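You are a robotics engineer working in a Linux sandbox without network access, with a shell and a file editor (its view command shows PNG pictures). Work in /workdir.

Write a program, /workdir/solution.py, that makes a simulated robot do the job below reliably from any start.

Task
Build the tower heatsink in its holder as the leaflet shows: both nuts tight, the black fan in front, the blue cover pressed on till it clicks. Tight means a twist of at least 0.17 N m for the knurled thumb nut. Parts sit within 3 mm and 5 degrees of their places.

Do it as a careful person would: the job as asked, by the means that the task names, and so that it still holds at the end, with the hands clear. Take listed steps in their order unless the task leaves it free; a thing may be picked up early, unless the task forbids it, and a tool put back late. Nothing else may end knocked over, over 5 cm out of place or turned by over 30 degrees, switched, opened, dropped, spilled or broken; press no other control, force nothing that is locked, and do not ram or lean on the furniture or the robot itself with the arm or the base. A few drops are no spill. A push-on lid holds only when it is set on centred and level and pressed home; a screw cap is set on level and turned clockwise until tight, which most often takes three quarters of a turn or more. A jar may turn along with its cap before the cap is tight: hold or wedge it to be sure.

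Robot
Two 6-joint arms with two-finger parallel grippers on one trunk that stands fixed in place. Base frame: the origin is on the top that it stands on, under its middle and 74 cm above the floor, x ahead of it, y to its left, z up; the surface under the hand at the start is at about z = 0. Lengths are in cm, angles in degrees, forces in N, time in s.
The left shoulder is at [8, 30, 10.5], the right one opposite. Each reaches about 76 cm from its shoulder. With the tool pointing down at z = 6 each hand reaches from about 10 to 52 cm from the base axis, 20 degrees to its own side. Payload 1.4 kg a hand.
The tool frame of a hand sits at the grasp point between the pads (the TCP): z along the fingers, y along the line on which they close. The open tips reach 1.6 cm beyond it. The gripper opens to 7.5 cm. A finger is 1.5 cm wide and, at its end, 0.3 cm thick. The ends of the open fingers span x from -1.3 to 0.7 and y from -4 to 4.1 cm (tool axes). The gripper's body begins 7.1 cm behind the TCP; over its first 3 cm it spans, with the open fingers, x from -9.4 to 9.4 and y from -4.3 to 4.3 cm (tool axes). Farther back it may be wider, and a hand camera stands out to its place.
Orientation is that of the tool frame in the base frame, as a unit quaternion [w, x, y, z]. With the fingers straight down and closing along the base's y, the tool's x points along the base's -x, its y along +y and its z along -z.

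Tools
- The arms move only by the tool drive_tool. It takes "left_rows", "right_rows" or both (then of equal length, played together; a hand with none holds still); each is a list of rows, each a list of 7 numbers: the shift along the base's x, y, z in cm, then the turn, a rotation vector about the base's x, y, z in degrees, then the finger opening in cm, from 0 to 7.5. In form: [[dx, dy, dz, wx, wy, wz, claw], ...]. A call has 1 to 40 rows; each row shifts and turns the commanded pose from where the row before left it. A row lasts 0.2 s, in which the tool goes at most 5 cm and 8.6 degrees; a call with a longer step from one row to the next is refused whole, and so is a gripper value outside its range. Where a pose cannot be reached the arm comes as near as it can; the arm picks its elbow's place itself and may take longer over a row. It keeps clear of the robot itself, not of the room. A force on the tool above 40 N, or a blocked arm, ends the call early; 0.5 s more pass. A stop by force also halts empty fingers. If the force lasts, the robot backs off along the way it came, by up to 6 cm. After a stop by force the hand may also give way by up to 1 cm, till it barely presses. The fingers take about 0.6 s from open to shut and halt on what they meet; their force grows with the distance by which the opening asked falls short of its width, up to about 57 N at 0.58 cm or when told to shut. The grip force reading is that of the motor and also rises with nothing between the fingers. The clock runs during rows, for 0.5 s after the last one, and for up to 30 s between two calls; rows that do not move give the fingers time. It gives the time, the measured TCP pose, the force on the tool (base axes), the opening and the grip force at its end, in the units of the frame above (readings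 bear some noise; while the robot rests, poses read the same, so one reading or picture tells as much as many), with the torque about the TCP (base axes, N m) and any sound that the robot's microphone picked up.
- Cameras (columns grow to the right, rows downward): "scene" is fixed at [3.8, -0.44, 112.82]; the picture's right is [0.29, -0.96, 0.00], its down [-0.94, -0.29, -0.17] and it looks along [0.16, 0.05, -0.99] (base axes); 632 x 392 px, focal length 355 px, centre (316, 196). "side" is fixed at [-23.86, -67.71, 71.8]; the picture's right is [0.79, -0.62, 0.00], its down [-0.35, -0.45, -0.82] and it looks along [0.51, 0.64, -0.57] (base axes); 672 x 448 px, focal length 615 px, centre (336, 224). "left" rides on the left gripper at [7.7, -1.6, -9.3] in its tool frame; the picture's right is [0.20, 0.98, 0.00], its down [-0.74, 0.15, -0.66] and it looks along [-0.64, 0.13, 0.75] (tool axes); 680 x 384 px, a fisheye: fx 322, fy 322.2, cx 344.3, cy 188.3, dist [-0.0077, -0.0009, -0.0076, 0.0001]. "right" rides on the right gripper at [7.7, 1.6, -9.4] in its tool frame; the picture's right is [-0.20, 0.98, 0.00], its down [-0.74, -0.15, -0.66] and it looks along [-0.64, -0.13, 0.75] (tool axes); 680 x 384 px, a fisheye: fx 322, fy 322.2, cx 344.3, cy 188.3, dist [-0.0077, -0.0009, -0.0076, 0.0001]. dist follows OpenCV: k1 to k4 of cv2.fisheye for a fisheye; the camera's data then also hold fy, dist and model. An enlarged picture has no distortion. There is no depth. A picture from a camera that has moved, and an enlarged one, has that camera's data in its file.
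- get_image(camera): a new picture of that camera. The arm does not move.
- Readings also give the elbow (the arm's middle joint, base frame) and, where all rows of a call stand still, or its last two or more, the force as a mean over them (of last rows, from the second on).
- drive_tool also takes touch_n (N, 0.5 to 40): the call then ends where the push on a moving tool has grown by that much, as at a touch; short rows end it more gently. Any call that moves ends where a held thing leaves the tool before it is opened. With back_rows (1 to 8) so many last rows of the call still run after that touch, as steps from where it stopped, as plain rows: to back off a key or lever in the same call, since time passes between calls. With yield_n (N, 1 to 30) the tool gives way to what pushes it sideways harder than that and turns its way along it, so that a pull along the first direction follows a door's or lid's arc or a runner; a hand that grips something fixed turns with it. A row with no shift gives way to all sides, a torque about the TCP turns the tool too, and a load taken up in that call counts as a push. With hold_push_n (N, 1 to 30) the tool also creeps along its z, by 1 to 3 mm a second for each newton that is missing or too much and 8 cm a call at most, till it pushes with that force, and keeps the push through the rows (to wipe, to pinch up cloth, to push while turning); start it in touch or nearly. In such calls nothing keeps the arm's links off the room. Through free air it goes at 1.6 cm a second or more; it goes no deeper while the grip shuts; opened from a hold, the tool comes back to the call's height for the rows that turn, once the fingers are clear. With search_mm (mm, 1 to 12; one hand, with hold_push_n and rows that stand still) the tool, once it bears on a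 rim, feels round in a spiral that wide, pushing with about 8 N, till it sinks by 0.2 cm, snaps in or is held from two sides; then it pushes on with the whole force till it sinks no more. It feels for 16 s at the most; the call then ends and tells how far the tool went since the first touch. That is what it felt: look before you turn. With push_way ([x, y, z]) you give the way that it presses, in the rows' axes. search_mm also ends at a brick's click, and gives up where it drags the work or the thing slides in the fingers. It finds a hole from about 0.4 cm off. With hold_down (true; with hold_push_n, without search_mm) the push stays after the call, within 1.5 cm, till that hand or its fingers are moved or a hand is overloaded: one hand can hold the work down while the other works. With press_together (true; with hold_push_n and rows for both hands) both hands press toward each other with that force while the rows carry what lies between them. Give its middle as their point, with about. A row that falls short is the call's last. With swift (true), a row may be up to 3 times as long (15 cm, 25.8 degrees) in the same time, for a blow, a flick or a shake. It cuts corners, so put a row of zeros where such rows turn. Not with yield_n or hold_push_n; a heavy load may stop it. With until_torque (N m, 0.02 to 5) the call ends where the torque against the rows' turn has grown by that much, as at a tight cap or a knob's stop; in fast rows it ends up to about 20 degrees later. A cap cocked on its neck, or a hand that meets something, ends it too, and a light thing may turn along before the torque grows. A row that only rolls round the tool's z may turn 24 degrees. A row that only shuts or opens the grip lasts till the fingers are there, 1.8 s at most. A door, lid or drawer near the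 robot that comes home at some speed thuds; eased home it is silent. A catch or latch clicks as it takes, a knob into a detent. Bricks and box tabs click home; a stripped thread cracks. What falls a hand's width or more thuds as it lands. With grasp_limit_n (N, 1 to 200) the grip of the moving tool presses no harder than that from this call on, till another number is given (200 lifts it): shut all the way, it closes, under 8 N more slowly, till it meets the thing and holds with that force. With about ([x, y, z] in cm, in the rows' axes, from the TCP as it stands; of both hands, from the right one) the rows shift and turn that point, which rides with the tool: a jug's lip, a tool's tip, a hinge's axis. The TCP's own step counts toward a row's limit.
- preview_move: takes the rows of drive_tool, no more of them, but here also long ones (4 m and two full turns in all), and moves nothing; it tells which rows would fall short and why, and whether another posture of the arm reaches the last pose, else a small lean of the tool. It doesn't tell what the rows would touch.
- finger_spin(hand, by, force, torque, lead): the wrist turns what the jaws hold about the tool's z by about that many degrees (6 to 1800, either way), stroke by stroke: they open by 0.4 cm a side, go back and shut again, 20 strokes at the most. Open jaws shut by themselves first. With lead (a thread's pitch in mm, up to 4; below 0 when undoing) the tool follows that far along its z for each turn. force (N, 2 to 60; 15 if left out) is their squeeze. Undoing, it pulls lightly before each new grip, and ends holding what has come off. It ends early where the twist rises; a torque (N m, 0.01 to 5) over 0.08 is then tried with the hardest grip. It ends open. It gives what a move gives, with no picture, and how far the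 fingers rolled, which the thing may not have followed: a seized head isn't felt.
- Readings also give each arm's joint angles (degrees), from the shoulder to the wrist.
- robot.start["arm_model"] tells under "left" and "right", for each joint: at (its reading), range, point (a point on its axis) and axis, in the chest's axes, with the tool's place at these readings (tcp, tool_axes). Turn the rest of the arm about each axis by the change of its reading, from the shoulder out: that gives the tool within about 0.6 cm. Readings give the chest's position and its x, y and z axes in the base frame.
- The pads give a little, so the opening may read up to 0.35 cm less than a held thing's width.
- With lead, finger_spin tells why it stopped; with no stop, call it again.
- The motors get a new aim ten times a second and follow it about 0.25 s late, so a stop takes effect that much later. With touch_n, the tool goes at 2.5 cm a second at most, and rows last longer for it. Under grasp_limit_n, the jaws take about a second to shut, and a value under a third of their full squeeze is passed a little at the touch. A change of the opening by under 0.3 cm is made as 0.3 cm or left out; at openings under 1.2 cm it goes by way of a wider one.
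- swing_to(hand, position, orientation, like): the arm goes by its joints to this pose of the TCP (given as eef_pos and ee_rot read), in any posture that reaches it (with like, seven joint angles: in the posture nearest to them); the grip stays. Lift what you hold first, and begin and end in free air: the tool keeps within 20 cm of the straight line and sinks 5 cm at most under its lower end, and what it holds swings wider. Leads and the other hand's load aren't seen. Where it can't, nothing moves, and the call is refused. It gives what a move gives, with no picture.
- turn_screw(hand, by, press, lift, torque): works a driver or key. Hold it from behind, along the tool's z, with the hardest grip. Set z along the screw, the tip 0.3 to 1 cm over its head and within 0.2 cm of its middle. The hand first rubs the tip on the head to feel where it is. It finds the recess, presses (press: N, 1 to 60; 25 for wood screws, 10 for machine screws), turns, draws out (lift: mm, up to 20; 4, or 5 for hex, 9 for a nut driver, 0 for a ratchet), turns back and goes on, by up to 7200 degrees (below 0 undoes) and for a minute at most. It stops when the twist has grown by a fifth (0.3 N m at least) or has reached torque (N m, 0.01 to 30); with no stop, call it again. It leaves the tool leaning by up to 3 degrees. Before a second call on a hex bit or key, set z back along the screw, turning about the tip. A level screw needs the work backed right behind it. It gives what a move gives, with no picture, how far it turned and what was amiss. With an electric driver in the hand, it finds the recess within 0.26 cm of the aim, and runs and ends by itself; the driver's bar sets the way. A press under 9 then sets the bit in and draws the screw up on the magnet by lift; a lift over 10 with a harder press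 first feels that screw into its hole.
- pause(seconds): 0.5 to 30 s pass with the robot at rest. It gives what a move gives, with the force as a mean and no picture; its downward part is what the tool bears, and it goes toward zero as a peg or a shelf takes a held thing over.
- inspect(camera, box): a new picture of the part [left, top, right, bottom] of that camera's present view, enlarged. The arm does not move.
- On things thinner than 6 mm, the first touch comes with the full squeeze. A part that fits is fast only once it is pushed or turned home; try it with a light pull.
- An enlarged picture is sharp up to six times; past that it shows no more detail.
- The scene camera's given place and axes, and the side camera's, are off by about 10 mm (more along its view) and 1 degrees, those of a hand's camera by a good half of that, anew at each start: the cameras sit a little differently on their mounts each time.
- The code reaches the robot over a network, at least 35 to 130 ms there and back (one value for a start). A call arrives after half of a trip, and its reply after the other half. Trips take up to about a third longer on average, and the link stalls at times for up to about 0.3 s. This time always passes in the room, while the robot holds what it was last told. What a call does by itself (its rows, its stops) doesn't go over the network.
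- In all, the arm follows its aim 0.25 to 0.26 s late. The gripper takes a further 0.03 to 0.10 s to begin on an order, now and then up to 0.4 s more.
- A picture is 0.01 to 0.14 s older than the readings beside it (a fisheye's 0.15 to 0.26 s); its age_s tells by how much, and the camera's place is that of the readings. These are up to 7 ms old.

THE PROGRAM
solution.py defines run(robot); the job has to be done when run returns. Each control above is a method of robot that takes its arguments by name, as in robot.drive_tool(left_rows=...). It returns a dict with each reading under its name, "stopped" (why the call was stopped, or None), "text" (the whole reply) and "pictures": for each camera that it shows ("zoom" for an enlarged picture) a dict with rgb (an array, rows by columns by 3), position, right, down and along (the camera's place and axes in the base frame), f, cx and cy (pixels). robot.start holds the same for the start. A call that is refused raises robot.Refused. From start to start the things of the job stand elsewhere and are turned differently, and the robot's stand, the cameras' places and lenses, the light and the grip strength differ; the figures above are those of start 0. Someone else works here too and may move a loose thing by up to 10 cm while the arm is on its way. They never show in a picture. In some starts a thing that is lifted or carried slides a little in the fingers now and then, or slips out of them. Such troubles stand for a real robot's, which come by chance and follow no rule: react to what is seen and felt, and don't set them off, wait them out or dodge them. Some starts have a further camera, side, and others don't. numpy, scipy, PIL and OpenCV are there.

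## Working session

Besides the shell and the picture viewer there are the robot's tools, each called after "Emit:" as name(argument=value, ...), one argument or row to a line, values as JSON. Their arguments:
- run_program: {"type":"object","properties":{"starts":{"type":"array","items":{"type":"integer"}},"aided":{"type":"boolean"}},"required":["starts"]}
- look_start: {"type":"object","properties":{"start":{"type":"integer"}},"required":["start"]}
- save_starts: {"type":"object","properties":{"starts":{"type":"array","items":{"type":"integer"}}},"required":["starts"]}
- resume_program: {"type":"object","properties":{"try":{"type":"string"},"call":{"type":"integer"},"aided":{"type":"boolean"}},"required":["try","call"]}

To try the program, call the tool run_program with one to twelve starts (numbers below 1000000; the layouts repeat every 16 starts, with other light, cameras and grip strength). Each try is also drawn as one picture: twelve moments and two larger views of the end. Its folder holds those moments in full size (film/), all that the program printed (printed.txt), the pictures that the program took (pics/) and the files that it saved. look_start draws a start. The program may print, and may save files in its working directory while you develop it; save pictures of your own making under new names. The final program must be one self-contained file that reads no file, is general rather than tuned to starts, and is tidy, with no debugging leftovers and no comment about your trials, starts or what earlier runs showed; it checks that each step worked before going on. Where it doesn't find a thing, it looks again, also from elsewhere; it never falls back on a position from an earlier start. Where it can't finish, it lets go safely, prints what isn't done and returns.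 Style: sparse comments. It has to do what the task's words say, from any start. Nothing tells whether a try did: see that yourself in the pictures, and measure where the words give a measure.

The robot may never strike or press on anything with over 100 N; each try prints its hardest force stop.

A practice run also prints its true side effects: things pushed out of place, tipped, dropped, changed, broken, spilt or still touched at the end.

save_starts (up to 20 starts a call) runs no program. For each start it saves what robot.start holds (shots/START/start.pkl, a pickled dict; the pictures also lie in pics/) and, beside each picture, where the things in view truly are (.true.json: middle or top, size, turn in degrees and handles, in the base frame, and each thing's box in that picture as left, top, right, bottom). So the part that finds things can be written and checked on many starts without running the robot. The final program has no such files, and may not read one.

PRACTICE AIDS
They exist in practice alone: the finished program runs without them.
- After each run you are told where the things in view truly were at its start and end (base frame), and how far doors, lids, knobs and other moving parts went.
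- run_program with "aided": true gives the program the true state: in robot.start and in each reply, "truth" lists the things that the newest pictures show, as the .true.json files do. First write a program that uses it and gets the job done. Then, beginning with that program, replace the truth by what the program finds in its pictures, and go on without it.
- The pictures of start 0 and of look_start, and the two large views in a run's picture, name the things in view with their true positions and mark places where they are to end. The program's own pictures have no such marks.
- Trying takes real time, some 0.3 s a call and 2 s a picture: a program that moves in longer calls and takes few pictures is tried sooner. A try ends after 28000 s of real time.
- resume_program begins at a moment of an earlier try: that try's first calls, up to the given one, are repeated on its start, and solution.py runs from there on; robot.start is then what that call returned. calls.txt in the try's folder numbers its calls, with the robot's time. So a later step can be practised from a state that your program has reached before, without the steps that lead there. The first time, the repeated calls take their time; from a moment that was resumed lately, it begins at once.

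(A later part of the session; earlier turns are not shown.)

```bash
cd /workdir; ls; wc -l src/*; ls runs | tail -8
```

```text
__pycache__
build.sh
d1.py
d10.py
d2.py
d3.py
d4.py
d5.py
d6.py
d7.py
d8.py
d9.py
dd.sh
dev
dry.py
ed.py
final.py
last.sh
layouts.pkl
lg.sh
off.py
old
pics
runs
shots
solution.py
src
start0
tools.py
v
vt.py
vw.py
   109 src/a_geo.py
   142 src/b_shape.py
   191 src/c_parts.py
   194 src/d_fit.py
    62 src/e_chain.py
   314 src/f_arm.py
   190 src/g_find.py
   253 src/h_bench.py
   403 src/i_hands.py
   335 src/j_steps.py
  2193 total
039_start5
039_start6
040_start0
040_start1
040_start3
040_start4
040_start5
040_start7
```

```bash
cd /workdir; cat src/a_geo.py src/b_shape.py src/c_parts.py
```

```text
"""Builds the tower heatsink. Lengths are in cm, angles in degrees, poses are 4x4 matrices."""
import copy
import functools
import itertools

import cv2
import numpy as np
from scipy.ndimage import minimum_filter1d
from scipy.spatial.transform import Rotation

X, Y, Z = np.eye(3)


# ---------------------------------------------------------------- poses

def pose(p=(0, 0, 0), turn=(0, 0, 0)):
    T = np.eye(4)
    T[:3, :3] = cv2.Rodrigues(np.radians(np.asarray(turn, float)))[0]
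    T[:3, 3] = p
    return T


def flat(x, y, z=0.0, yaw=0.0):
    return pose((x, y, z), (0, 0, yaw))


def inv(T):
    return np.linalg.inv(T)


def carry(T, P):
    P = np.asarray(P, float) @ T[..., :3, :3].swapaxes(-1, -2)
    return P + (T[:3, 3] if T.ndim == 2 else T[:, None, :3, 3])


def turn_of(R):
    return Rotation.from_matrix(R[..., :3, :3]).as_rotvec(degrees=True)


def gap(A, B):
    """Shift and turn, in world axes, that take pose B to pose A."""
    turn = turn_of(A[..., :3, :3] @ B[..., :3, :3].swapaxes(-1, -2))
    return np.concatenate([A[..., :3, 3] - B[..., :3, 3], turn], -1)


def nudge(T, d):
    d = np.array(d, float)
    out = np.broadcast_to(T, np.broadcast_shapes(T.shape, d.shape[:-1] + (4, 4))).copy()
    out[..., :3, :3] = Rotation.from_rotvec(d[..., 3:], degrees=True).as_matrix() @ out[..., :3, :3]
    out[..., :3, 3] += d[..., :3]
    return out


def raised(T, height):
    return pose((0, 0, height)) @ T


def swivelled(T, point, turn):
    return pose(point, turn) @ pose(-np.asarray(point)) @ T


def tool_at(p, yaw=0.0, pitch=0.0):
    """Fingers down with the camera toward -x, leant by pitch toward the camera, then turned by yaw."""
    return flat(*p, yaw) @ pose(turn=(0, -pitch, 0)) @ np.diag([-1.0, 1, -1, 1])


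def spread(slack, axes=None):
    """Covariance of a pose that may be off by slack along and about the given axes."""
    R = np.eye(6) if axes is None else np.kron(np.eye(2), axes[:3, :3])
    return R @ np.diag(np.square(slack) + 1e-8) @ R.T


def lever(offset):
    """Maps a pose's shift and turn to those of a point that rides with it at the offset."""
    A = np.eye(6)
    A[:3, 3:] = np.radians(np.cross(np.eye(3), offset)).T
    return A


def yaw_of(T):
    return np.degrees(np.arctan2(T[1, 0] - T[0, 1], T[0, 0] + T[1, 1]))


def tilt_of(T):
    return np.degrees(np.arccos(np.clip(T[2, 2], -1, 1)))


def wrap(angle, period=360):
    return (angle + period / 2) % period - period / 2


def norm(v):
    return np.linalg.norm(v, axis=-1)


def unit(v):
    v = np.asarray(v, float)
    return v / (norm(v)[..., None] + 1e-12)


def across(axis):
    a = unit(np.cross(axis, X if abs(axis[0]) < 0.8 else Y))
    return a, np.cross(axis, a)


def lattice(x, y, z, n=5):
    return np.array(list(itertools.product(*(np.linspace(*span, n) if np.ndim(span) else [span] for span in (x, y, z)))))


# ---------------------------------------------------------------- shapes

class Shape:
    """A union of convex solids, with the lines that it shows to a camera."""

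    def __init__(self, spacing=0.2):
        self.spacing, self.creases = spacing, 0.7
        self.solids, self.lines, self.rods, self.corners = [], [], [], []

    def count(self, length):
        return max(2, int(length / self.spacing + 0.37))

    def line(self, a, b, n1=Z, n2=None, weight=1.0):
        """An edge between faces with the normals n1 and n2, or a line drawn on the face n1."""
        a, b = np.array(a, float), np.array(b, float)
        n = self.count(norm(b - a))
        P = a + np.outer((np.arange(n) + 0.5) / n, b - a)
        self.add(P, unit(b - a), n1, n1 if n2 is None else n2, weight)

    def add(self, P, tangent, n1, n2, weight):
        parts = [np.broadcast_to(v, P.shape) for v in (P, tangent, n1, n2)]
        self.lines.append(np.column_stack(parts + [np.full(len(P), weight)]))

    def outline(self, corners, normal=Z, weight=1.0):
        for a, b in zip(corners, np.roll(corners, 1, 0)):
            self.line(a, b, normal, weight=weight)

    def circle(self, centre, r, normal=Z, rim=False, weight=1.0):
        a, b = across(normal)
        n = max(12, self.count(2 * np.pi * r))
        t = np.arange(n) * 2 * np.pi / n
        out = np.outer(np.cos(t), a) + np.outer(np.sin(t), b)
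        self.add(np.array(centre) + r * out, np.cross(normal, out), normal, out if rim else normal, weight)

    def solid(self, planes, weight=1.0):
        planes = np.array(planes, float)
        planes /= norm(planes[:, :3])[:, None]
        self.solids.append(planes)
        A, d = planes[:, :3], planes[:, 3]
        trios = np.array(list(itertools.combinations(range(len(A)), 3)))
        trios = trios[abs(np.linalg.det(A[trios])) > 1e-3]
        corners = np.linalg.solve(A[trios], d[trios][..., None])[..., 0]
        self.corners.append(corners[(corners @ A.T < d + 1e-6).all(1)])
        for i, j in itertools.combinations(range(len(A)) if weight else (), 2):
            t = np.cross(A[i], A[j])
            if norm(t) < 0.1:
                continue
            p = np.linalg.solve([A[i], A[j], t], [d[i], d[j], 0])
            t = unit(t)
            rate, room = A @ t, d - A @ p
            if (room[abs(rate) < 1e-6] < -1e-6).any():
                continue
            lo = (room[rate < -1e-6] / rate[rate < -1e-6]).max()
            hi = (room[rate > 1e-6] / rate[rate > 1e-6]).min()
            if hi - lo > 0.33:
                self.line(p + lo * t, p + hi * t, A[i], A[j], weight)

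    def box(self, x, y, z, top=(0, 0), corner=0.0, weight=1.0):
        """top: bevels of the upper edges that face x and y; corner: bevel of the upright edges."""
        spans = [sorted(v) for v in (x, y, z)]
        faces = [[np.r_[-axis, -lo], np.r_[axis, hi]] for axis, (lo, hi) in zip((X, Y, Z), spans)]
        planes = [f for pair in faces for f in pair]
        for side, cut in zip(faces, top):
            planes += [f + faces[2][1] - [0, 0, 0, cut] for f in side if cut]
        planes += [f + g - [0, 0, 0, corner] for f in faces[0] for g in faces[1] if corner]
        self.solid(planes, weight)

    def rod(self, a, b, ra, rb=None, ends=(False, False), weight=1.0):
        a, b, rb = np.array(a, float), np.array(b, float), ra if rb is None else rb
        axis, length = unit(b - a), norm(b - a)
        u, v = across(axis)
        planes = [np.r_[-axis, -axis @ a], np.r_[axis, axis @ b]]
        for t in np.arange(8) * np.pi / 4:
            n = u * np.cos(t) + v * np.sin(t) + axis * 0.92 * (ra - rb) / length
            planes.append(np.r_[n, n @ a + 0.92 * ra])
        self.solid(planes, 0)
        if weight:
            n = self.count(length)
            t = (np.arange(n) + 0.5) / n
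            slope = np.full(n, (ra - rb) / length)
            self.rods.append(np.c_[a + np.outer(t, b - a), np.tile(axis, (n, 1)), ra + t * (rb - ra), slope,
                                   np.full(n, weight)])
        for shown, centre, r, normal in zip(ends, (a, b), (ra, rb), (-axis, axis)):
            if shown:
                self.circle(centre, r, normal, rim=True, weight=weight)

    def done(self):
        self.lines = np.vstack(self.lines + [np.zeros((0, 13))])
        self.rods = np.vstack(self.rods + [np.zeros((0, 9))])
        self.planes = np.vstack(self.solids)
        self.starts = np.cumsum([0] + [len(s) for s in self.solids[:-1]])
        self.corners = np.vstack(self.corners)
        self.low, self.high = self.corners.min(0), self.corners.max(0)
        self.frame = np.array(list(itertools.product(*zip(self.low, self.high))))
        skin = np.vstack([self.corners, self.lines[:, :3], self.rods[:, :3]])
        self.skin = skin[np.unique(np.floor(skin / 0.9), axis=0, return_index=True)[1]]
        return self

    def edges(self, eye):
        """Points, tangents and weights of all lines; those turned away from the eye weigh nothing."""
        L = self.lines
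        ray = unit(eye - L[:, :3])
        f1, f2 = (ray * L[:, 6:9]).sum(1), (ray * L[:, 9:12]).sum(1)
        bend = (L[:, 6:9] * L[:, 9:12]).sum(1)
        front = np.minimum(f1, f2)
        crease = self.creases * ((bend < 0.5) & (front > 0))
        weight = np.where(f1 * f2 < 0, 1.0, np.where(bend > 0.99, front > 0.15, crease))
        points, tangents, weights = [L[:, :3]], [L[:, 3:6]], [weight * L[:, 12]]
        centre, axis, r, slope, w = self.rods[:, :3], self.rods[:, 3:6], *self.rods[:, 6:].T
        ray = eye - centre
        height = (ray * axis).sum(1)
        ray = ray - height[:, None] * axis
        cos = (r - slope * height) / (norm(ray) + 1e-9)
        for side in (1, -1):
            sin = side * np.sqrt(np.clip(1 - cos ** 2, 0, 1))
            out = cos[:, None] * unit(ray) + sin[:, None] * np.cross(axis, unit(ray))
            points.append(centre + r[:, None] * out)
            tangents.append(unit(axis - slope[:, None] * out))
            weights.append(w * (abs(cos) < 0.95))
        return np.vstack(points), np.vstack(tangents), np.concatenate(weights)

    def hides(self, eye, P, grow=-0.012):
        A, d = self.planes[:, :3], self.planes[:, 3] + grow
        room = (d - A @ eye).astype(np.float32)
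        rate = ((P - eye) @ A.T).astype(np.float32)
        rate[abs(rate) < 1e-9] = 1e-9
        t = room / rate
        enter = np.maximum.reduceat(np.where(rate < 0, t, 0), self.starts, 1)
        leave = np.minimum.reduceat(np.where(rate > 0, np.minimum(t, 1), 1), self.starts, 1)
        return (np.maximum(enter, 0) < leave).any(1)

    def distance(self, P, within):
        """A lower bound of each point's distance from the shape; it is tight only within the given distances."""
        out = norm(np.maximum(np.maximum(self.low - P, P - self.high), 0))
        near = out < within
        if near.any():
            over = P[near] @ self.planes[:, :3].T - self.planes[:, 3]
            over = np.maximum.reduceat(over, self.starts, 1).min(1)
            out[near] = np.where(over < 0, over, np.maximum(over, out[near]))
        return out


# ---------------------------------------------------------------- the parts
# Each has its origin under its middle and the holder's axes when in place: x from front to back, z up.

SIDES = (-1, 1)
PLATE, COMB_TOP, PITCH, STUD_X, LEG_Y = 0.8, 4.8, 1.5, 4.2, 2.9
PIPE_R, PIPE_H, RACK_PLATE, RACK_PITCH = 0.395, 12.5, 0.7, 4.0
PACK_H, NUT_H, NUT_R, STUD_H, FAN_X = 2.0, 1.25, 1.08, 3.1, 3.34
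TIP = 1.4


def make_holder():
    s = Shape()
    s.box((-7.5, 7.5), (-7, 7), (0.1, PLATE), (0.12, 0.12))
    s.outline([(-7.2, -3, PLATE), (-6.1, -3, PLATE), (-6.1, 3, PLATE), (-7.2, 3, PLATE)], weight=1.5)
    bevel = (0.23, 0.23)
    for i in SIDES:
        for j in SIDES:
            s.circle((i * 6.8, j * 6.3, PLATE + 0.17), 0.335)
            for a, b in ((0.42, 1.08), (1.92, 2.575)):
                s.box((j * a, j * b), (i * 2.195, i * 3.34), (PLATE, COMB_TOP), bevel, weight=0.5)
        s.box((-2.575, 2.575), (i * 3.34, i * 4), (PLATE, COMB_TOP), bevel, weight=0.5)
        s.box((i * 5.23, i * 5.79), (-1.1, 1.1), (PLATE, 1.37), (0.21, 0.21), weight=0.5)
        s.box((-2, 2), (i * 1.835, i * 2.4), (PLATE, 1.2), (0.21, 0.21), weight=0.3)
    return s.done()


def make_rack():
    s = Shape()
    s.box((-6, 6), (-5.1, 5.1), (0, RACK_PLATE), (0.12, 0.12))
    for i in SIDES:
        for j in SIDES:
            s.circle((i * 5.3, j * 4.4, RACK_PLATE + 0.17), 0.335, weight=2)
            for x in (-RACK_PITCH, 0, RACK_PITCH):
                s.box((x + j * 0.45, x + j * 1.05), (i * 2.2, i * 3.34), (RACK_PLATE, 4.7), (0.23, 0.23), weight=0)
        s.box((-5.05, 5.05), (i * 3.34, i * 4), (RACK_PLATE, 4.7), (0.23, 0.23), weight=0.2)
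    return s.done()


def make_base():
    s = Shape(0.15)
    s.box((-2.6, 2.6), (-1.79, 1.79), (0, 0.5))
    for i in SIDES:
        s.box((i * 2.6, i * 5.18), (-1.19, 1.19), (0, 0.39))
        for a, b in ((0.425, 1.075), (1.925, 2.6)):
            s.box((i * a, i * b), (-1.79, 1.79), (0.5, 1.1), (0.17, 0.17), weight=0.5)
        s.rod((i * STUD_X, 0, 0.39), (i * STUD_X, 0, 1.37), 0.69, ends=(False, True))
        s.rod((i * STUD_X, 0, 1.37), (i * STUD_X, 0, STUD_H - 0.17), 0.245, weight=1.5)
        s.rod((i * STUD_X, 0, STUD_H - 0.17), (i * STUD_X, 0, STUD_H), 0.245, 0.15, ends=(False, True))
    return s.done()


def make_pipe():
    s = Shape()
    for i in SIDES:
        s.rod((0, i * LEG_Y, PIPE_R + 1), (0, i * LEG_Y, PIPE_H - 1), PIPE_R)
        s.rod((0, i * LEG_Y, PIPE_H - 1), (0, i * LEG_Y, PIPE_H), PIPE_R, 0.1, weight=3)
        arc = [(0, i * (LEG_Y - 1 + np.sin(t)), PIPE_R + 1 - np.cos(t)) for t in np.linspace(0, np.pi / 2, 4)]
        for a, b in zip(arc, arc[1:]):
            s.rod(a, b, PIPE_R)
    s.rod((0, 1 - LEG_Y, PIPE_R), (0, LEG_Y - 1, PIPE_R), PIPE_R)
    return s.done()


def make_bar():
    s = Shape(0.15)
    s.box((-5.3, 5.3), (-1.4, 1.4), (0, 0.8), corner=0.4)
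    s.box((-2.2, 2.2), (-1.32, 1.32), (0.8, 1.8), weight=0.4)
    for i in SIDES:
        s.circle((i * STUD_X, 0, 0.8), 0.29, weight=2)
    return s.done()


def make_nut():
    s = Shape(0.08)
    s.rod((0, 0, 0.25), (0, 0, NUT_H), NUT_R, ends=(True, True))
    s.rod((0, 0, 0), (0, 0, 0.25), 0.8, ends=(True, False))
    s.circle((0, 0, NUT_H), 0.28, weight=2)
    return s.done()


def make_pack():
    s = Shape(0.15)
    s.box((-2.6, 2.6), (-3.85, 3.85), (0, PACK_H), weight=0)
    end = [(2.6, 4.2), (2.14, 4.2), (2.14, 3.85), (1.66, 3.85), (1.66, 4.2)]
    end = [(-x, y) for x, y in end] + end[::-1]
    for i in SIDES:
        for x in ((-2.6, -2.14), (-1.66, 1.66), (2.14, 2.6)):
            s.box(x, (i * 3.85, i * 4.2), (0, PACK_H), weight=0)
        for x in (-PITCH, 0, PITCH):
            s.circle((x, i * LEG_Y, PACK_H), 0.412, weight=1.5)
        for j in SIDES:
            s.line((i * 2.6, j * 4.2, 0), (i * 2.6, j * 4.2, PACK_H), i * X, j * Y, 0.5)
    ring = np.array([(i * x, i * y) for i in SIDES for x, y in end])
    for a, b in zip(ring, np.roll(ring, -1, 0)):
        out = unit([a[1] - b[1], b[0] - a[0], 0])
        s.line((*a, PACK_H), (*b, PACK_H), Z, out)
        if norm(a - b) > 1:
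            s.line((*a, 0), (*b, 0), -Z, out, 0.4)
    return s.done()


def make_fan():
    s = Shape()
    bevels = [(0, i, j, 3.6 + 7.96 * (j > 0)) for i in SIDES for j in SIDES]
    faces = [(-1, 0, 0, 1.81), (1, 0, 0, 0.7), (0, -1, 0, 3.96), (0, 1, 0, 3.96), (0, 0, -1, 0), (0, 0, 1, 7.96)]
    s.solid(faces + bevels)
    for i, x in zip(SIDES, (-1.81, 0.7)):
        s.box((-0.15, 1.8), (i * 4.24, i * 4.48), (0, 8))
        s.box((-0.15, 0.7), (i * 3.96, i * 4.24), (0, 7.96), weight=0)
        s.box((0.7, 1.82), (i * 3.74, i * 4.45), (8, 8.25))
        s.box((1.26, 1.62), (i * 3.9, i * 4.24), (0.06, 8), weight=0.5)
        s.circle((x, 0, 3.98), 3.675, i * X, weight=0.6)
        for y, z in itertools.product((-3.42, 3.42), repeat=2):
            s.circle((x, y, 3.98 + z), 0.225, i * X, weight=1.5)
    return s.done()


def make_cover():
    s = Shape(0.15)
    s.box((-2.4, 2.4), (-3.59, 3.59), (0, 1.08), corner=0.22)
    s.box((-2.3, 2.3), (-3.5, 3.5), (1.08, 1.165), weight=0)
    s.box((-2.39, 2.39), (-3.59, 3.59), (1.165, 1.4), (0.05, 0.05), corner=0.15)
    return s.done()


def make_leaflet():
    s = Shape(0.6)
    up, out = np.array([0.447, 0, 0.894]), np.array([-0.894, 0, 0.447])
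    s.solid([(*out, 0), (*-out, 0.3), (*up, 29.7), (*-up, 0), (*Y, 21), (*-Y, 21)], 0)
    s.outline([-21 * Y, 21 * Y, 21 * Y + 29.7 * up, -21 * Y + 29.7 * up], out)
    return s.done()


def make_block(x, y, z):
    s = Shape(1.0)
    s.box(x, y, z)
    return s.done()


# Sections of a finger in tool axes: z, x of the flat and of the curved side, y of the inner and outer face.
FINGER = np.array([(TIP, 0.62, -0.45, 0, 0.29), (1.1, 0.62, -0.76, 0, 0.36), (0.1, 0.63, -1.67, 0.01, 0.52),
                   (-1.4, 0.65, -3.0, 0.09, 0.78), (-2.9, 0.67, -4.29, 0.17, 1.39), (-4.4, 0.69, -5.83, 0.3, 2.0),
                   (-5.1, 0.7, -7.2, 0.37, 2.27)])


def finger_sections(opening, side):
    return np.array([[(x, side * (opening / 2 + y), z) for x, y in ((xf, yi), (xf, yo), (xc, yo), (xc, yi))]
                     for z, xf, xc, yi, yo in FINGER])


@functools.cache
def make_fingers(opening):
    s = Shape(0.15)
    for side in SIDES:
        sections = finger_sections(opening, side)
        for a, b in zip(sections, sections[1:]):
            normals = unit(np.cross(np.roll(a, -1, 0) - a, b - a))
            normals *= np.sign((normals * (a - (a + b).mean(0) / 2)).sum(1))[:, None]
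            s.solid([(*Z, a[0, 2]), (*-Z, -b[0, 2]), *np.c_[normals, (normals * a).sum(1)]], 0)
            for j in range(4):
                s.line(a[j], b[j], normals[j], normals[j - 1])
                if a[0, 2] == TIP:
                    s.line(a[j], a[(j + 1) % 4], Z, normals[j])
        s.box((-9, 0.7), (side * (opening / 2 + 0.3), side * (opening / 2 + 2.7)), (-7, -5.1), weight=0)
    s.box((-9, 0.8), (-4.7, 4.7), (-9.2, -6.3), weight=0)
    s.creases = 0
    return s.done()


@functools.cache
def hand_balls(opening, camera_y):
    """Balls (x, y, z, r) in tool axes that stand for the hand."""
    balls = []
    for side in SIDES:
        sections = finger_sections(opening, side)
        foot = sections[-1] + [[0, 0, -1.6], [0, 0.4 * side, -1.6], [-1.9, 0.4 * side, -1.6], [-1.9, 0, -1.6]]
        sections = np.vstack([sections, foot[None]])
        for section in np.vstack([sections, (sections[2:] + sections[1:-1]) / 2]):
            for share in np.linspace(0, 1, int(np.ptp(section[:, 0]) / 1.1) + 2):
                balls += [(*p, 0) for p in share * section[:2] + (1 - share) * section[:1:-1]]
    balls += [(x, y, -8.0, 1.1) for x in (-0.3, -2.9, -5.5, -8) for y in np.linspace(-3.7, 3.7, 6)]
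    balls += [(-4.4, 0, z, 3.1) for z in (-11, -14, -17)] + [(-8.2, 0, -10.3, 1.8)]
    balls += [(x, camera_y * (x + 4.4) / 13.6, -11.8, 0.7) for x in np.arange(-1, 8, 1.2)]
    return np.array(balls + [(9.2, camera_y * 1.15, -11.1, 2.0)])


SHAPES = dict(holder=make_holder(), rack=make_rack(), base=make_base(), pipe=make_pipe(), bar=make_bar(),
              nut=make_nut(), pack=make_pack(), fan=make_fan(), cover=make_cover(), leaflet=make_leaflet(),
              carton=make_block((-17, 17), (-9, 9), (0, 9)))
```

```bash
cd /workdir; cat src/d_fit.py src/e_chain.py
```

```text
# ---------------------------------------------------------------- fitting shapes to pictures

ON_TABLE = spread((3, 3, 0, 0, 0, 20))


class Body:
    """A shape or a camera at a pose; doubt is that pose's covariance, or None where it is taken as known."""

    def __init__(self, shape, T, doubt=None):
        self.shape = shape
        self.expect(T, doubt)

    def expect(self, T, doubt=None):
        self.T, self.prior, self.doubt, self.rest = T.copy(), T.copy(), doubt, doubt

    def corners(self):
        return carry(self.T, self.shape.frame)

    def middle(self):
        return self.corners().mean(0)

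    def gaps(self, centres, radii):
        """How far rows of balls keep from the body."""
        distance = self.shape.distance(carry(inv(self.T), centres).reshape(-1, 3), np.tile(radii + 3, len(centres)))
        return distance.reshape(len(centres), -1) - radii


class View:
    def __init__(self, picture, camera=None):
        self.picture = picture
        self.rgb = picture["rgb"]
        self.size = np.array(self.rgb.shape[1::-1])
        self.told = np.eye(4)
        axes = np.array([picture["right"], picture["down"], picture["along"]]).T
        self.told[:3, :3] = Rotation.from_matrix(axes).as_matrix()
        self.told[:3, 3] = picture["position"]
        self.camera = camera or Body(None, self.told)
        self.f = np.array([picture["f"], picture.get("fy", picture["f"])])
        self.centre = np.array([picture["cx"], picture["cy"]])
        self.dist = picture["dist"] if picture.get("model") == "fisheye" else None
        self.screens = []
        self.tensors, self.paints = {}, {}

    def lens(self, Q):
        if self.dist is None:
            return Q[..., :2] / np.maximum(Q[..., 2:], 1e-3) * self.f + self.centre
        r = norm(Q[..., :2]) + 1e-9
        angle = np.arctan2(r, Q[..., 2])
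        bent = angle * np.polyval([*self.dist[::-1], 1], np.minimum(angle, 1.25) ** 2)
        return Q[..., :2] * (bent / r)[..., None] * self.f + self.centre

    def project(self, P):
        return self.lens(carry(inv(self.camera.T), P))

    def pixels(self, point):
        """Pixels per cm at a point."""
        return self.f[0] / norm(point - self.camera.T[:3, 3])

    def inside(self, u, margin=3):
        ok = ((u > margin) & (u < self.size - margin)).all(-1)
        return ok if self.dist is None else ok & (norm(u - self.centre) < 1.03 * self.f[0])

    def sample(self, image, u):
        grid = np.clip(u - 0.5, -9, 9999).astype(np.float32).reshape(len(u), -1, 2)
        out = cv2.remap(image, grid, None, cv2.INTER_LINEAR, borderMode=cv2.BORDER_CONSTANT)
        return out.reshape(u.shape[:-1] + image.shape[2:])

    def tensor(self, blur):
        if blur not in self.tensors:
            image = cv2.GaussianBlur(self.rgb.astype(np.float32), (0, 0), blur)
            gx, gy = (cv2.Scharr(image, -1, *order, scale=np.hypot(blur, 0.8) / 13) for order in ((1, 0), (0, 1)))
            self.tensors[blur] = np.dstack([(gx * gx).sum(2), (gx * gy).sum(2), (gy * gy).sum(2)])
        return self.tensors[blur]

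    def contrast(self, u, normal, blur):
        """Height of the colour step across the given normals."""
        J = self.sample(self.tensor(blur), u)
        nx, ny = normal[..., 0], normal[..., 1]
        along = J[..., 0] * nx * nx + 2 * J[..., 1] * nx * ny + J[..., 2] * ny * ny
        return np.sqrt(np.maximum(along - 3 * (J[..., 0] + J[..., 2] - along), 0))


class Trace:
    """The lines of a body that one view shows."""

    def __init__(self, view, body, others=()):
        self.view, self.body = view, body
        eye = view.camera.T[:3, 3]
        P, tangent, weight = body.shape.edges(carry(inv(body.T), eye))
        world = carry(body.T, P)
        keep = np.flatnonzero((weight > 0) & view.inside(view.project(world)))
        screens = [(b.shape, b.T, -0.012) for b in {body, *others}]
        screens += [(shape, view.camera.T @ T, 0.08) for shape, T in view.screens]
        for shape, T, grow in screens:
            if len(keep):
                keep = keep[~shape.hides(carry(inv(T), eye), carry(inv(T), world[keep]), grow)]
        self.index, self.P, self.tangent, self.weight = keep, P[keep], tangent[keep], weight[keep]
        self.place()

    def place(self):
        self.world = carry(self.body.T, self.P)
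        self.u = self.view.project(self.world)
        step = self.view.project(carry(self.body.T, self.P + 0.01 * self.tangent)) - self.u
        self.normal = unit(step[:, ::-1] * [1, -1])

    def search(self, reach):
        """Finds the picture's edges within reach pixels of each point."""
        blur = 0.8 if reach < 7 else 1.5 if reach < 16 else 2.5
        offsets = np.linspace(-reach - 1, reach + 1, 2 * min(int(2 * reach) + 2, 24) + 1)
        c = self.view.contrast(self.u[:, None] + offsets[:, None] * self.normal[:, None], self.normal[:, None], blur)
        left, mid, right = c[:, :-2], c[:, 1:-1], c[:, 2:]
        peak = (mid > left) & (mid >= right) & (mid > 6)
        shift = 0.5 * (left - right) / np.minimum(left - 2 * mid + right, -1e-6)
        self.found = offsets[1:-1] + np.clip(shift, -1, 1) * (offsets[1] - offsets[0])
        self.strength = peak * mid ** 2 / (mid ** 2 + 20 ** 2)
        self.step = peak * mid
        self.u0, self.normal0 = self.u, self.normal

    def match(self, width):
        """Each point's signed distance from its best edge, and how much it counts."""
        miss = self.found - ((self.u - self.u0) * self.normal0).sum(1)[:, None]
        near = 1 / (1 + (miss / width) ** 2) ** 2
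        best = np.arange(len(miss)), (near * self.strength * np.sqrt(self.step)).argmax(1)
        return miss[best], (near * self.strength)[best]

    def slopes(self):
        """Pixels across each line per cm that its point moves."""
        moved = self.view.project(self.world[:, None] + 0.01 * np.eye(3)) - self.u[:, None]
        return (moved * self.normal0[:, None]).sum(2) / 0.01


def fit(views, bodies, reach=0.4, others=()):
    """Moves doubtful bodies and cameras till the lines lie on the pictures' edges; rest is the doubt that is left."""
    movers = [b for b in dict.fromkeys([*bodies, *(v.camera for v in views)]) if b.doubt is not None]
    slots, n = {b: slice(6 * k, 6 * k + 6) for k, b in enumerate(movers)}, 6 * len(movers)
    stiff = np.zeros((n, n))
    for b in movers:
        stiff[slots[b], slots[b]] = np.linalg.inv(b.doubt)
    for shrink in (1, 0.6, 0.35, 0.2, 0.1, 0):
        traces = [Trace(v, b, [*bodies, *others]) for v in views for b in bodies if v.camera in slots or b in slots]
        traces = [t for t in traces if len(t.P) >= 8]
        for t in traces:
            t.reach = max(reach * shrink * t.view.pixels(t.world.mean(0)), 2.5)
            t.search(t.reach)
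        for share in (0.8, 0.6, 0.45, 0.4):
            H, g = stiff.copy(), stiff @ np.concatenate([gap(b.prior, b.T) for b in movers])
            for t in traces:
                miss, weight = t.match(t.reach * share)
                slopes, J = t.slopes(), np.zeros((len(miss), n))
                for b, sign in ((t.body, 1), (t.view.camera, -1)):
                    if b in slots:
                        J[:, slots[b]] = sign * np.c_[slopes, np.radians(np.cross(t.world - b.T[:3, 3], slopes))]
                weight = weight * t.weight / t.reach ** 2
                H += (J.T * weight) @ J
                g += J.T @ (weight * miss)
            step = np.linalg.solve(H, g)
            for b in movers:
                b.T = nudge(b.T, step[slots[b]])
            for t in traces:
                t.place()
    rest = np.linalg.inv(H)
    for b in movers:
        b.rest = rest[slots[b], slots[b]]


def agreement(views, body, others=()):
    """The share of a body's visible lines that lie on edges."""
    traces = [t for t in (Trace(v, body, others) for v in views) if len(t.P) >= 8]
    for t in traces:
        t.search(3)
    return sum(t.weight @ t.match(1.5)[1] for t in traces) / (sum(t.weight.sum() for t in traces) + 5)


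def fit_widely(views, body, mover, others=(), reach=0.3):
    """Like fit, for one body or camera that may lie too far off its prior; returns the agreement."""
    tries = np.random.default_rng(0).multivariate_normal(np.zeros(6), mover.doubt, 2000)
    poses, scores = nudge(mover.prior, tries), 0.0
    mover.T = mover.prior.copy()
    for t in (Trace(v, body, others) for v in views):
        if len(t.P) >= 8:
            some = slice(None, None, len(t.P) // 100 + 1)
            moved = carry(poses, t.P[some]) if mover is body else carry(mover.T @ inv(poses), t.world[some])
            blur = int(np.clip(0.1 * t.view.pixels(t.world.mean(0)), 2, 5))
            c = t.view.contrast(t.view.project(moved), t.normal[some], blur)
            scores = scores + (c ** 2 / (c ** 2 + 20 ** 2)) @ t.weight[some]
    results = []
    for T in [mover.prior, *poses[np.argsort(-np.atleast_1d(scores))[:4]]]:
        mover.T = T.copy()
        fit(views, [body], reach, others)
        off = gap(mover.T, mover.prior)
        share = agreement(views, body, others)
        results.append((share - 0.002 * off @ np.linalg.solve(mover.doubt, off), share, mover.T, mover.rest))
    _, share, mover.T, mover.rest = max(results, key=lambda r: r[0])
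    return share
# ---------------------------------------------------------------- kinematics

JOINTS = [0, 1, 3, 4, 5, 6]


def spin(axis, angles):
    K = np.cross(np.eye(3), axis)
    a = np.radians(angles)[:, None, None]
    return np.eye(3) + np.sin(a) * K + (1 - np.cos(a)) * K @ K


class Chain:
    """An arm's geometry; every method takes rows of six joint angles or a stack of poses."""

    def __init__(self, start, side):
        model, chest = start["arm_model"][side], np.array(start["chest position"])
        self.at, self.range, points, axes = (np.array(model[k])[JOINTS] for k in ("at", "range", "point", "axis"))
        self.points, self.axes = points + chest, unit(axes)
        self.tool = pose(model["tcp"] + chest, turn_of(np.array(model["tool_axes"]).T))

    def forward(self, q):
        """The tool's poses, and each joint's point and axis."""
        q = np.atleast_2d(q)
        R, t = np.tile(np.eye(3), (len(q), 1, 1)), np.zeros((len(q), 3))
        points, axes = [], []
        for point, axis, angles in zip(self.points, self.axes, (q - self.at).T):
            points.append(R @ point + t)
            axes.append(R @ axis)
            R = R @ spin(axis, angles)
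            t = points[-1] - R @ point
        T = np.tile(np.eye(4), (len(q), 1, 1))
        T[:, :3, :3], T[:, :3, 3] = R, t
        return T @ self.tool, np.stack(points, 1), np.stack(axes, 1)

    def guess(self, T):
        wrist = T @ inv(self.tool) @ np.r_[self.points[5], 1]
        start, out = self.points[5] - self.points[0], wrist[:, :3] - self.points[0]
        swing = np.degrees(np.arctan2(out[:, 1], out[:, 0]) - np.arctan2(start[1], start[0]))
        q = np.tile([0, 35, 75, 60, 90, 0.0], (len(T), 1))
        q[:, 0] = self.at[0] + swing * self.axes[0, 2]
        now, _, axes = self.forward(q)
        a, b = now[:, :3, 1], T[:, :3, 1]
        q[:, 5] = np.degrees(np.arctan2((np.cross(a, b) * axes[:, 5]).sum(1), (a * b).sum(1)))
        return q

    def solve(self, T, seed):
        """Joint angles for the poses, and whether they reach them."""
        q = np.broadcast_to(seed, (len(T), 6)).copy()
        busy = np.arange(len(T))
        for _ in range(25):
            now, points, axes = self.forward(q[busy])
            miss = gap(T[busy], now) * np.repeat([1, np.radians(20)], 3)
            J = np.concatenate([np.cross(axes, now[:, None, :3, 3] - points), 20 * axes], 2)
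            step = np.degrees(np.linalg.solve(J @ J.swapaxes(1, 2) + 0.2 * np.eye(6), J @ miss[..., None])[..., 0])
            q[busy] += step * np.minimum(1, 20 / (abs(step).max(1, keepdims=True) + 1e-9))
            busy = busy[norm(miss) > 0.01]
            if not len(busy):
                break
        return q, ~np.isin(np.arange(len(T)), busy)

    def room(self, q):
        return np.minimum(q - self.range[:, 0], self.range[:, 1] - q).min(-1)
```

```bash
cd /workdir; cat src/f_arm.py
```

```text
# ---------------------------------------------------------------- an arm

class Trouble(Exception):
    """A step can't go on as planned."""


class Dropped(Trouble):
    """The held part has left the fingers."""


class Lost(Exception):
    """There is no use in trying again."""


# How far an arm may be off its readings: joint zeros, sag, foot, tool, and a part that holds only nearby.
ERRORS = np.r_[2, 1.5, 1.5, 3, 3, 3, 0.7, 0.7, 0.7, 2.5, 2.5, 0.15, 0.5, 0.7, 1.5,
               0.1, 0.1, 0.1, 0.15, 0.15, 0.15, 0.06, 0.06, 0.06, 0.15, 0.15, 0.15]
NEARBY = slice(21, 27)
MOUNT = (0.45, 0.45, 0.9, 0.4, 0.4, 0.4)
JITTER = spread((0.03, 0.03, 0.03, 0.1, 0.1, 0.1))
OPEN, ROOM = 7.5, 3.0
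FOLDED, SWEEP = np.array([-10, 100, 76]), np.array([1.5, 1.5, 1, 0.6, 0.5, 0.4])


class Arm:
    """Moves a hand in the room's frame, and learns from its camera how the readings differ from the truth."""

    def __init__(self, robot, side, obstacles):
        self.robot, self.side, self.obstacles = robot, side, obstacles
        self.chain = Chain(robot.start, side)
        self.errors, self.doubt = np.zeros(len(ERRORS)), np.diag(ERRORS ** 2)
        self.claw, self.other, self.snapped = OPEN, None, False
        self.held = self.grasp = self.grip = self.first_grip = None
        self.take_in(robot.start)
        self.learnt_at = self.aim = self.q
        self.mount = self.told_mount = inv(self.read) @ View(robot.start["pictures"][side]).told

    def take_in(self, reply):
        w, *v = reply[self.side + "_ee_rot"]
        self.read = pose(reply[self.side + "_eef_pos"], Rotation.from_quat([*v, w]).as_rotvec(degrees=True))
        self.q = self.chain.solve(self.read[None], np.array(reply[self.side + "_joint angles"])[JOINTS])[0][0]
        self.opening = reply[self.side + "_opening"]
        self.torque = np.array(reply[self.side + "_ft_torque"])
        self.force = np.array(reply.get(self.side + "_mean force", reply[self.side + "_wrist_force"]))

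    # -------- the model

    def model(self, q):
        """True tool poses for motor angles, their slopes against the errors, and the joints' places."""
        T, points, axes = self.chain.forward(np.add(q, self.errors[:6]))
        n, tcp, R = len(T), T[:, None, :3, 3], T[:, :3, :3]
        joints = np.concatenate([np.radians(np.cross(axes, tcp - points)), axes], 2).swapaxes(1, 2)
        weight = (np.cross(carry(T, [(-3, 0, -9)]) - points, -Z) * axes).sum(2) / [1, 30, 30, 15, 1, 1]
        foot, tool = np.tile(np.eye(6), (n, 1, 1)), np.zeros((n, 6, 6))
        foot[:, :3, 3:] = np.radians(np.cross(np.eye(3), tcp - points[:, :1])).swapaxes(1, 2)
        tool[:, :3, :3] = tool[:, 3:, 3:] = R
        slopes = np.concatenate([joints, (joints * weight[:, None])[:, :, 1:4], foot, tool,
                                 np.broadcast_to(np.eye(6), (n, 6, 6))], 2)
        return nudge(T, slopes[:, :, 6:] @ self.errors[6:]), slopes, points + self.errors[9:12]

    @property
    def T(self):
        return self.model(self.q)[0][0]

    @property
    def load(self):
        return self.T @ self.grip

    def solve(self, T, seed=None):
        """Motor angles for true poses, and the degrees they keep from their limits (below 0: out of reach)."""
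        T = np.reshape(T, (-1, 4, 4))
        q = self.chain.guess(T) if seed is None else np.broadcast_to(seed, (len(T), 6))
        for _ in range(3):
            rest = self.model(q)[1][:, :, 6:] @ self.errors[6:]
            q, reached = self.chain.solve(nudge(T, -rest), q + self.errors[:6])
            q = q - self.errors[:6]
        return q, np.where(reached, self.chain.room(q), -99)

    # -------- the camera

    def fit_mount(self):
        """Finds where the camera truly sits, from the fingers at two openings."""
        camera, shots = Body(None, self.mount, spread(MOUNT, self.mount)), []
        for opening in (OPEN, 2.5):
            self.jaws(opening)
            view = View(self.robot.get_image(camera=self.side)["pictures"][self.side], camera)
            shots.append(([view], Body(make_fingers(round(self.opening, 2)), np.eye(4))))
            self.told_mount = inv(self.read) @ view.told
        self.jaws(OPEN)
        share = fit_widely(*shots[0], camera, reach=0.5)
        camera.expect(camera.T, camera.rest + spread((0.05, 0.05, 0.05, 0.1, 0.1, 0.1)))
        fit(*shots[1][:1], [shots[1][1]], 0.15)
        if min(share, agreement(*shots[1])) < 0.55:
            return False
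        self.mount = camera.T
        return True

    def camera(self):
        fade = np.exp(-norm(self.q - self.learnt_at) / 40)
        self.learnt_at = self.q
        self.errors[NEARBY] *= fade
        self.doubt[NEARBY] *= fade
        self.doubt[:, NEARBY] *= fade
        self.doubt[NEARBY, NEARBY] += np.diag(ERRORS[NEARBY] ** 2) * (1 - fade ** 2)
        (T,), (slopes,), _ = self.model(self.q)
        A = lever(T[:3, :3] @ self.mount[:3, 3])
        self.slopes = A @ slopes
        return Body(None, T @ self.mount, self.slopes @ self.doubt @ self.slopes.T + A @ JITTER @ A.T)

    def learn(self, camera):
        gain = self.doubt @ self.slopes.T @ np.linalg.inv(camera.doubt)
        self.errors += gain @ gap(camera.T, camera.prior)
        self.doubt -= gain @ (camera.doubt - camera.rest) @ gain.T

    def look(self):
        view = View(self.robot.get_image(camera=self.side)["pictures"][self.side])
        self.q = self.chain.solve((view.told @ inv(self.told_mount))[None], self.q)[0][0]
        view.camera, view.screens = self.camera(), [(make_fingers(round(self.opening, 1)), inv(self.mount))]
        return [view]

    def zoom(self, views, points):
        """Adds an enlarged view of the points."""
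        wide = views[0]
        u = np.clip(wide.project(points), 0, wide.size)
        half = np.clip(np.ptp(u, axis=0).max() / 2 + 12, 70, wide.size[1] / 2)
        middle = np.clip((u.min(0) + u.max(0)) / 2, half, wide.size - half)
        box = [int(v) for v in (*(middle - half), *(middle + half))]
        views.append(View(self.robot.inspect(camera=self.side, box=box)["pictures"]["zoom"], wide.camera))
        views[-1].screens = wide.screens

    # -------- keeping clear

    def balls(self, q, opening=None):
        T, _, points = self.model(q)
        balls = hand_balls(round(self.opening if opening is None else opening, 1), round(self.mount[1, 3], 1))
        if self.held:
            balls = np.vstack([balls, carry(self.grip, self.held.shape.skin) @ np.eye(3, 4)])
        links = [points[:, k] + share * (points[:, k + 1] - points[:, k])
                 for k, shares in ((3, (1,)), (2, (1, 0.75, 0.5, 0.25)), (1, (1, 0.75, 0.5))) for share in shares]
        radii = np.r_[balls[:, 3], 4.5, 4.5, 5, 6, 6, 5, 5, 5]
        return np.concatenate([carry(T, balls[:, :3]), np.stack(links, 1)], 1), radii

    def clearance(self, q, opening=None, spare=(), other=True):
        """For each posture, the distance of the arm and its load from all else, up to 3 cm."""
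        P, radii = self.balls(q, opening)
        gaps = [norm(P[:, :-8] - P[:, k, None]) - radii[:-8] - radii[k] for k in (-3, -2, -1)]
        P, radii = P[:, :-2], radii[:-2]
        gaps += [body.gaps(P, radii) for body in self.obstacles() if body is not self.held and body not in spare]
        if other:
            (centres,), sizes = self.other.balls(self.other.q)
            keep = (sizes > 0) | (np.arange(len(sizes)) % 6 == 0)
            gaps += [norm(P - centre) - radii - size - 1 for centre, size in zip(centres[keep], sizes[keep])
                     if norm(P[:, 0] - centre).min() < 25 or size > 4]
        return np.minimum(np.min([g.min(1) for g in gaps], 0), 3)

    def between(self, a, b, pace):
        """Postures from a to b, at most pace cm and twice as many degrees apart."""
        steps = np.diff(self.chain.forward(np.linspace(a, b, 9))[0], axis=0)
        length = max(norm(steps[:, :3, 3]).max(), np.degrees(norm(steps[:, :3, :3]).max()) / 2)
        return np.linspace(a, b, int(8 * length / pace) + 2)[1:]

    def way_out(self, q):
        """A posture near q that has more room, on a way that is no tighter than q itself."""
        T, start = self.model(q)[0][0], self.clearance(q)[0]
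        if start > 1.8:
            return q
        ways = unit([-T[:3, 2], *(way for way in lattice((-1, 1), (-1, 1), (0, 2), 3) if way.any())])
        far, room = self.solve([pose(9 * way) @ T for way in ways], q)
        postures = np.linspace(q, np.where(room[:, None] > -99, far, q), 19, axis=1)
        clear = self.clearance(postures.reshape(-1, 6)).reshape(len(ways), -1)
        clear = np.minimum(clear, self.chain.room(postures) + start)
        dip = np.minimum(np.minimum.accumulate(clear, 1) - min(start, 1.0), 0)
        merit = np.minimum(clear, 2.3) + 6 * dip - 0.03 * np.arange(19)
        return postures.reshape(-1, 6)[merit.argmax()]

    def route(self, start, goal, margin=2.2):
        """Postures on a free way between two others; near its ends the way may be as tight as they are."""
        places, slack = self.model([start, goal])[0], self.clearance([start, goal])

        def blocked(q):
            away = np.stack([gap(self.model(q)[0], T) for T in places], 1)
            need = 0.75 * slack - 0.1 + 0.1 * margin * (norm(away[..., :3]) + norm(away[..., 3:]) / 6)
            return (self.clearance(q) < np.minimum(need.min(1), margin)).any()

        def free(a, b):
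            q = self.between(a, b, 1.2)
            return not any(blocked(q[k::4]) for k in range(min(len(q), 4)))

        def fold(q, share=1.0):
            return q + share * np.r_[0, FOLDED - q[1:4], 0, 0]

        def nearest(tree, q):
            return min(tree, key=lambda path: norm((path[-1] - q) * SWEEP))

        def straighten(path):
            k = next(k for k in range(len(path) - 1, 0, -1) if k == 1 or free(path[0], path[k]))
            return [path[k]] + (straighten(path[k:]) if k + 1 < len(path) else [])

        if free(start, goal):
            return [goal]
        for stop in (fold(q, k) for k in (0.1, 0.2, 0.4, 0.7) for q in ((start + goal) / 2, start, goal)):
            if free(stop, goal) and free(start, stop):
                return [stop, goal]
        trees, chance = ([[start]], [[goal]]), np.random.default_rng(0)
        for k, order in itertools.product(range(100), SIDES):
            here, there = trees[::order]
            target = fold(here[0][0], chance.random()) + chance.normal(size=6) * 20
            path = nearest(here, target)
            aside = path[-1] + unit(target - path[-1]) * chance.uniform(5, 20) * (k > 0)
            for stop in (aside, fold(aside, 0.3), fold(aside)):
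                if self.chain.room(stop) < min(ROOM, self.chain.room(path[-1])) or not free(path[-1], stop):
                    break
                path, rest = [*path, stop], nearest(there, stop)
                here.append(path)
                if free(stop, rest[-1]):
                    note('rrt', k, margin)
                    return straighten((path + rest[::-1])[::order])
        if margin > 0.7:
            return self.route(start, goal, margin / 1.8)
        raise Trouble(f"the {self.side} arm finds no free way")

    # -------- moving

    def drive(self, steps, claws=None, **options):
        """Plays steps of the commanded pose; tells why they were stopped, if they were."""
        parts = np.maximum(norm(steps[:, :3]) / 4.9, norm(steps[:, 3:]) / 8.5).astype(int) + 1
        rows = np.c_[steps / parts[:, None], np.broadcast_to(self.claw if claws is None else claws, len(steps))]
        rows = np.repeat(rows, parts, 0).tolist()
        for k in range(0, len(rows), 40):
            reply = self.robot.drive_tool(**{self.side + "_rows": rows[k:k + 40]}, **options)
            self.claw = rows[k:k + 40][-1][6]
            self.snapped |= "snap" in str(reply.get("heard"))
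            self.take_in(reply)
            if self.held and self.opening < max(self.grasp.width - 1, 0.12):
                self.aim = self.q
                raise Dropped(f"the {self.held.name} slipped out of the fingers")
            if reply["stopped"]:
                return reply["stopped"]
        return None

    def follow(self, q, claws=None, **options):
        T = self.chain.forward(np.vstack([self.aim, q, q[-1], q[-1]]))[0]
        claws = None if claws is None else np.r_[claws, claws[-1], claws[-1]]
        stopped = self.drive(gap(T[1:], T[:-1]).round(6), claws, **options)
        self.aim = self.q if stopped else q[-1]
        return stopped

    def travel(self, stops):
        """Moves through postures, the slower the tighter it is."""
        q = np.vstack([self.between(a, b, 0.5) for a, b in zip([self.aim, *stops], stops)])
        clear = minimum_filter1d(self.clearance(q), 7)
        clock = np.cumsum(0.5 / np.clip(1.3 * clear, 0.6, 2.5 if self.held else 3.8))
        ticks = np.linspace(0, clock[-1], int(clock[-1]) + 2)[1:]
        if self.follow(np.transpose([np.interp(ticks, clock, angles) for angles in q.T])):
            raise Trouble(f"the {self.side} arm met something on its way")

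    def swing(self, goal):
        direct = self.between(self.q, goal, 0.5)
        if len(direct) < 30 and self.clearance(direct).min() > min(*self.clearance([self.q, goal]), 1.5) - 0.1:
            return self.travel([goal])
        leave, enter = self.way_out(self.q), self.way_out(goal)
        stops = [leave, *self.route(leave, enter)]
        if self.clearance(goal)[0] > 1.0:
            return self.travel([*stops, goal])
        self.travel(stops)
        self.settle(self.model(enter)[0][0], 0.2, 2)
        return self.travel([goal])

    def go(self, T, within=0.15):
        (q,), (room,) = self.solve(T)
        if room < -1:
            raise Trouble(f"the {self.side} arm can't reach its goal")
        self.swing(q)
        self.settle(T, within)
        if norm(gap(T, self.T)[:3]) > within + 0.7:
            self.aim = self.q
            raise Trouble(f"the {self.side} arm is held up")

    def line(self, T, pace=1.0, **options):
        now = self.model(self.aim)[0][0]
        way = gap(T, now)
        count = int(max(norm(way[:3]), norm(way[3:]) / 3) / pace) + 1
        q, room = self.solve(nudge(now, np.linspace(0, way, count + 1)[1:]), self.q)
        if room.min() < -5:
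            raise Trouble(f"the {self.side} arm can't reach its goal")
        return self.follow(q, **options)

    def settle(self, T, within=0.1, tries=5):
        """The arm comes to rest a little off its aim, by chance, so small misses are mended only in part."""
        if norm(gap(T, self.model(self.aim)[0][0])) > 0.03:
            self.line(T)
        before = np.inf
        for _ in range(tries):
            miss = gap(T, self.T) * [1, 1, 0.6, 0.12, 0.12, 0.12]
            size = max(norm(miss[:3]), norm(miss[3:]))
            if size < within or size > max(0.8 * before, 0.22):
                return
            before = size
            self.aim = self.aim + np.clip(2.5 * size, 0.4, 0.9) * (self.q - self.aim)
            self.line(T)

    def alight(self, T, within=0.1):
        """Brings the load to T from above; the joints' friction then stays as it is on the way further down."""
        for k in range(4):
            if k:
                self.aim = self.aim + 0.7 * (self.q - self.aim)
            self.line(raised(T, 0.5) @ inv(self.grip), 0.3)
            self.line(T @ inv(self.grip), 0.2)
            if norm(gap(T, self.load)[:3] * [1, 1, 0.6]) < within:
                return

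    def jaws(self, opening, **options):
        self.drive(np.zeros((2, 6)), opening, **options)
```

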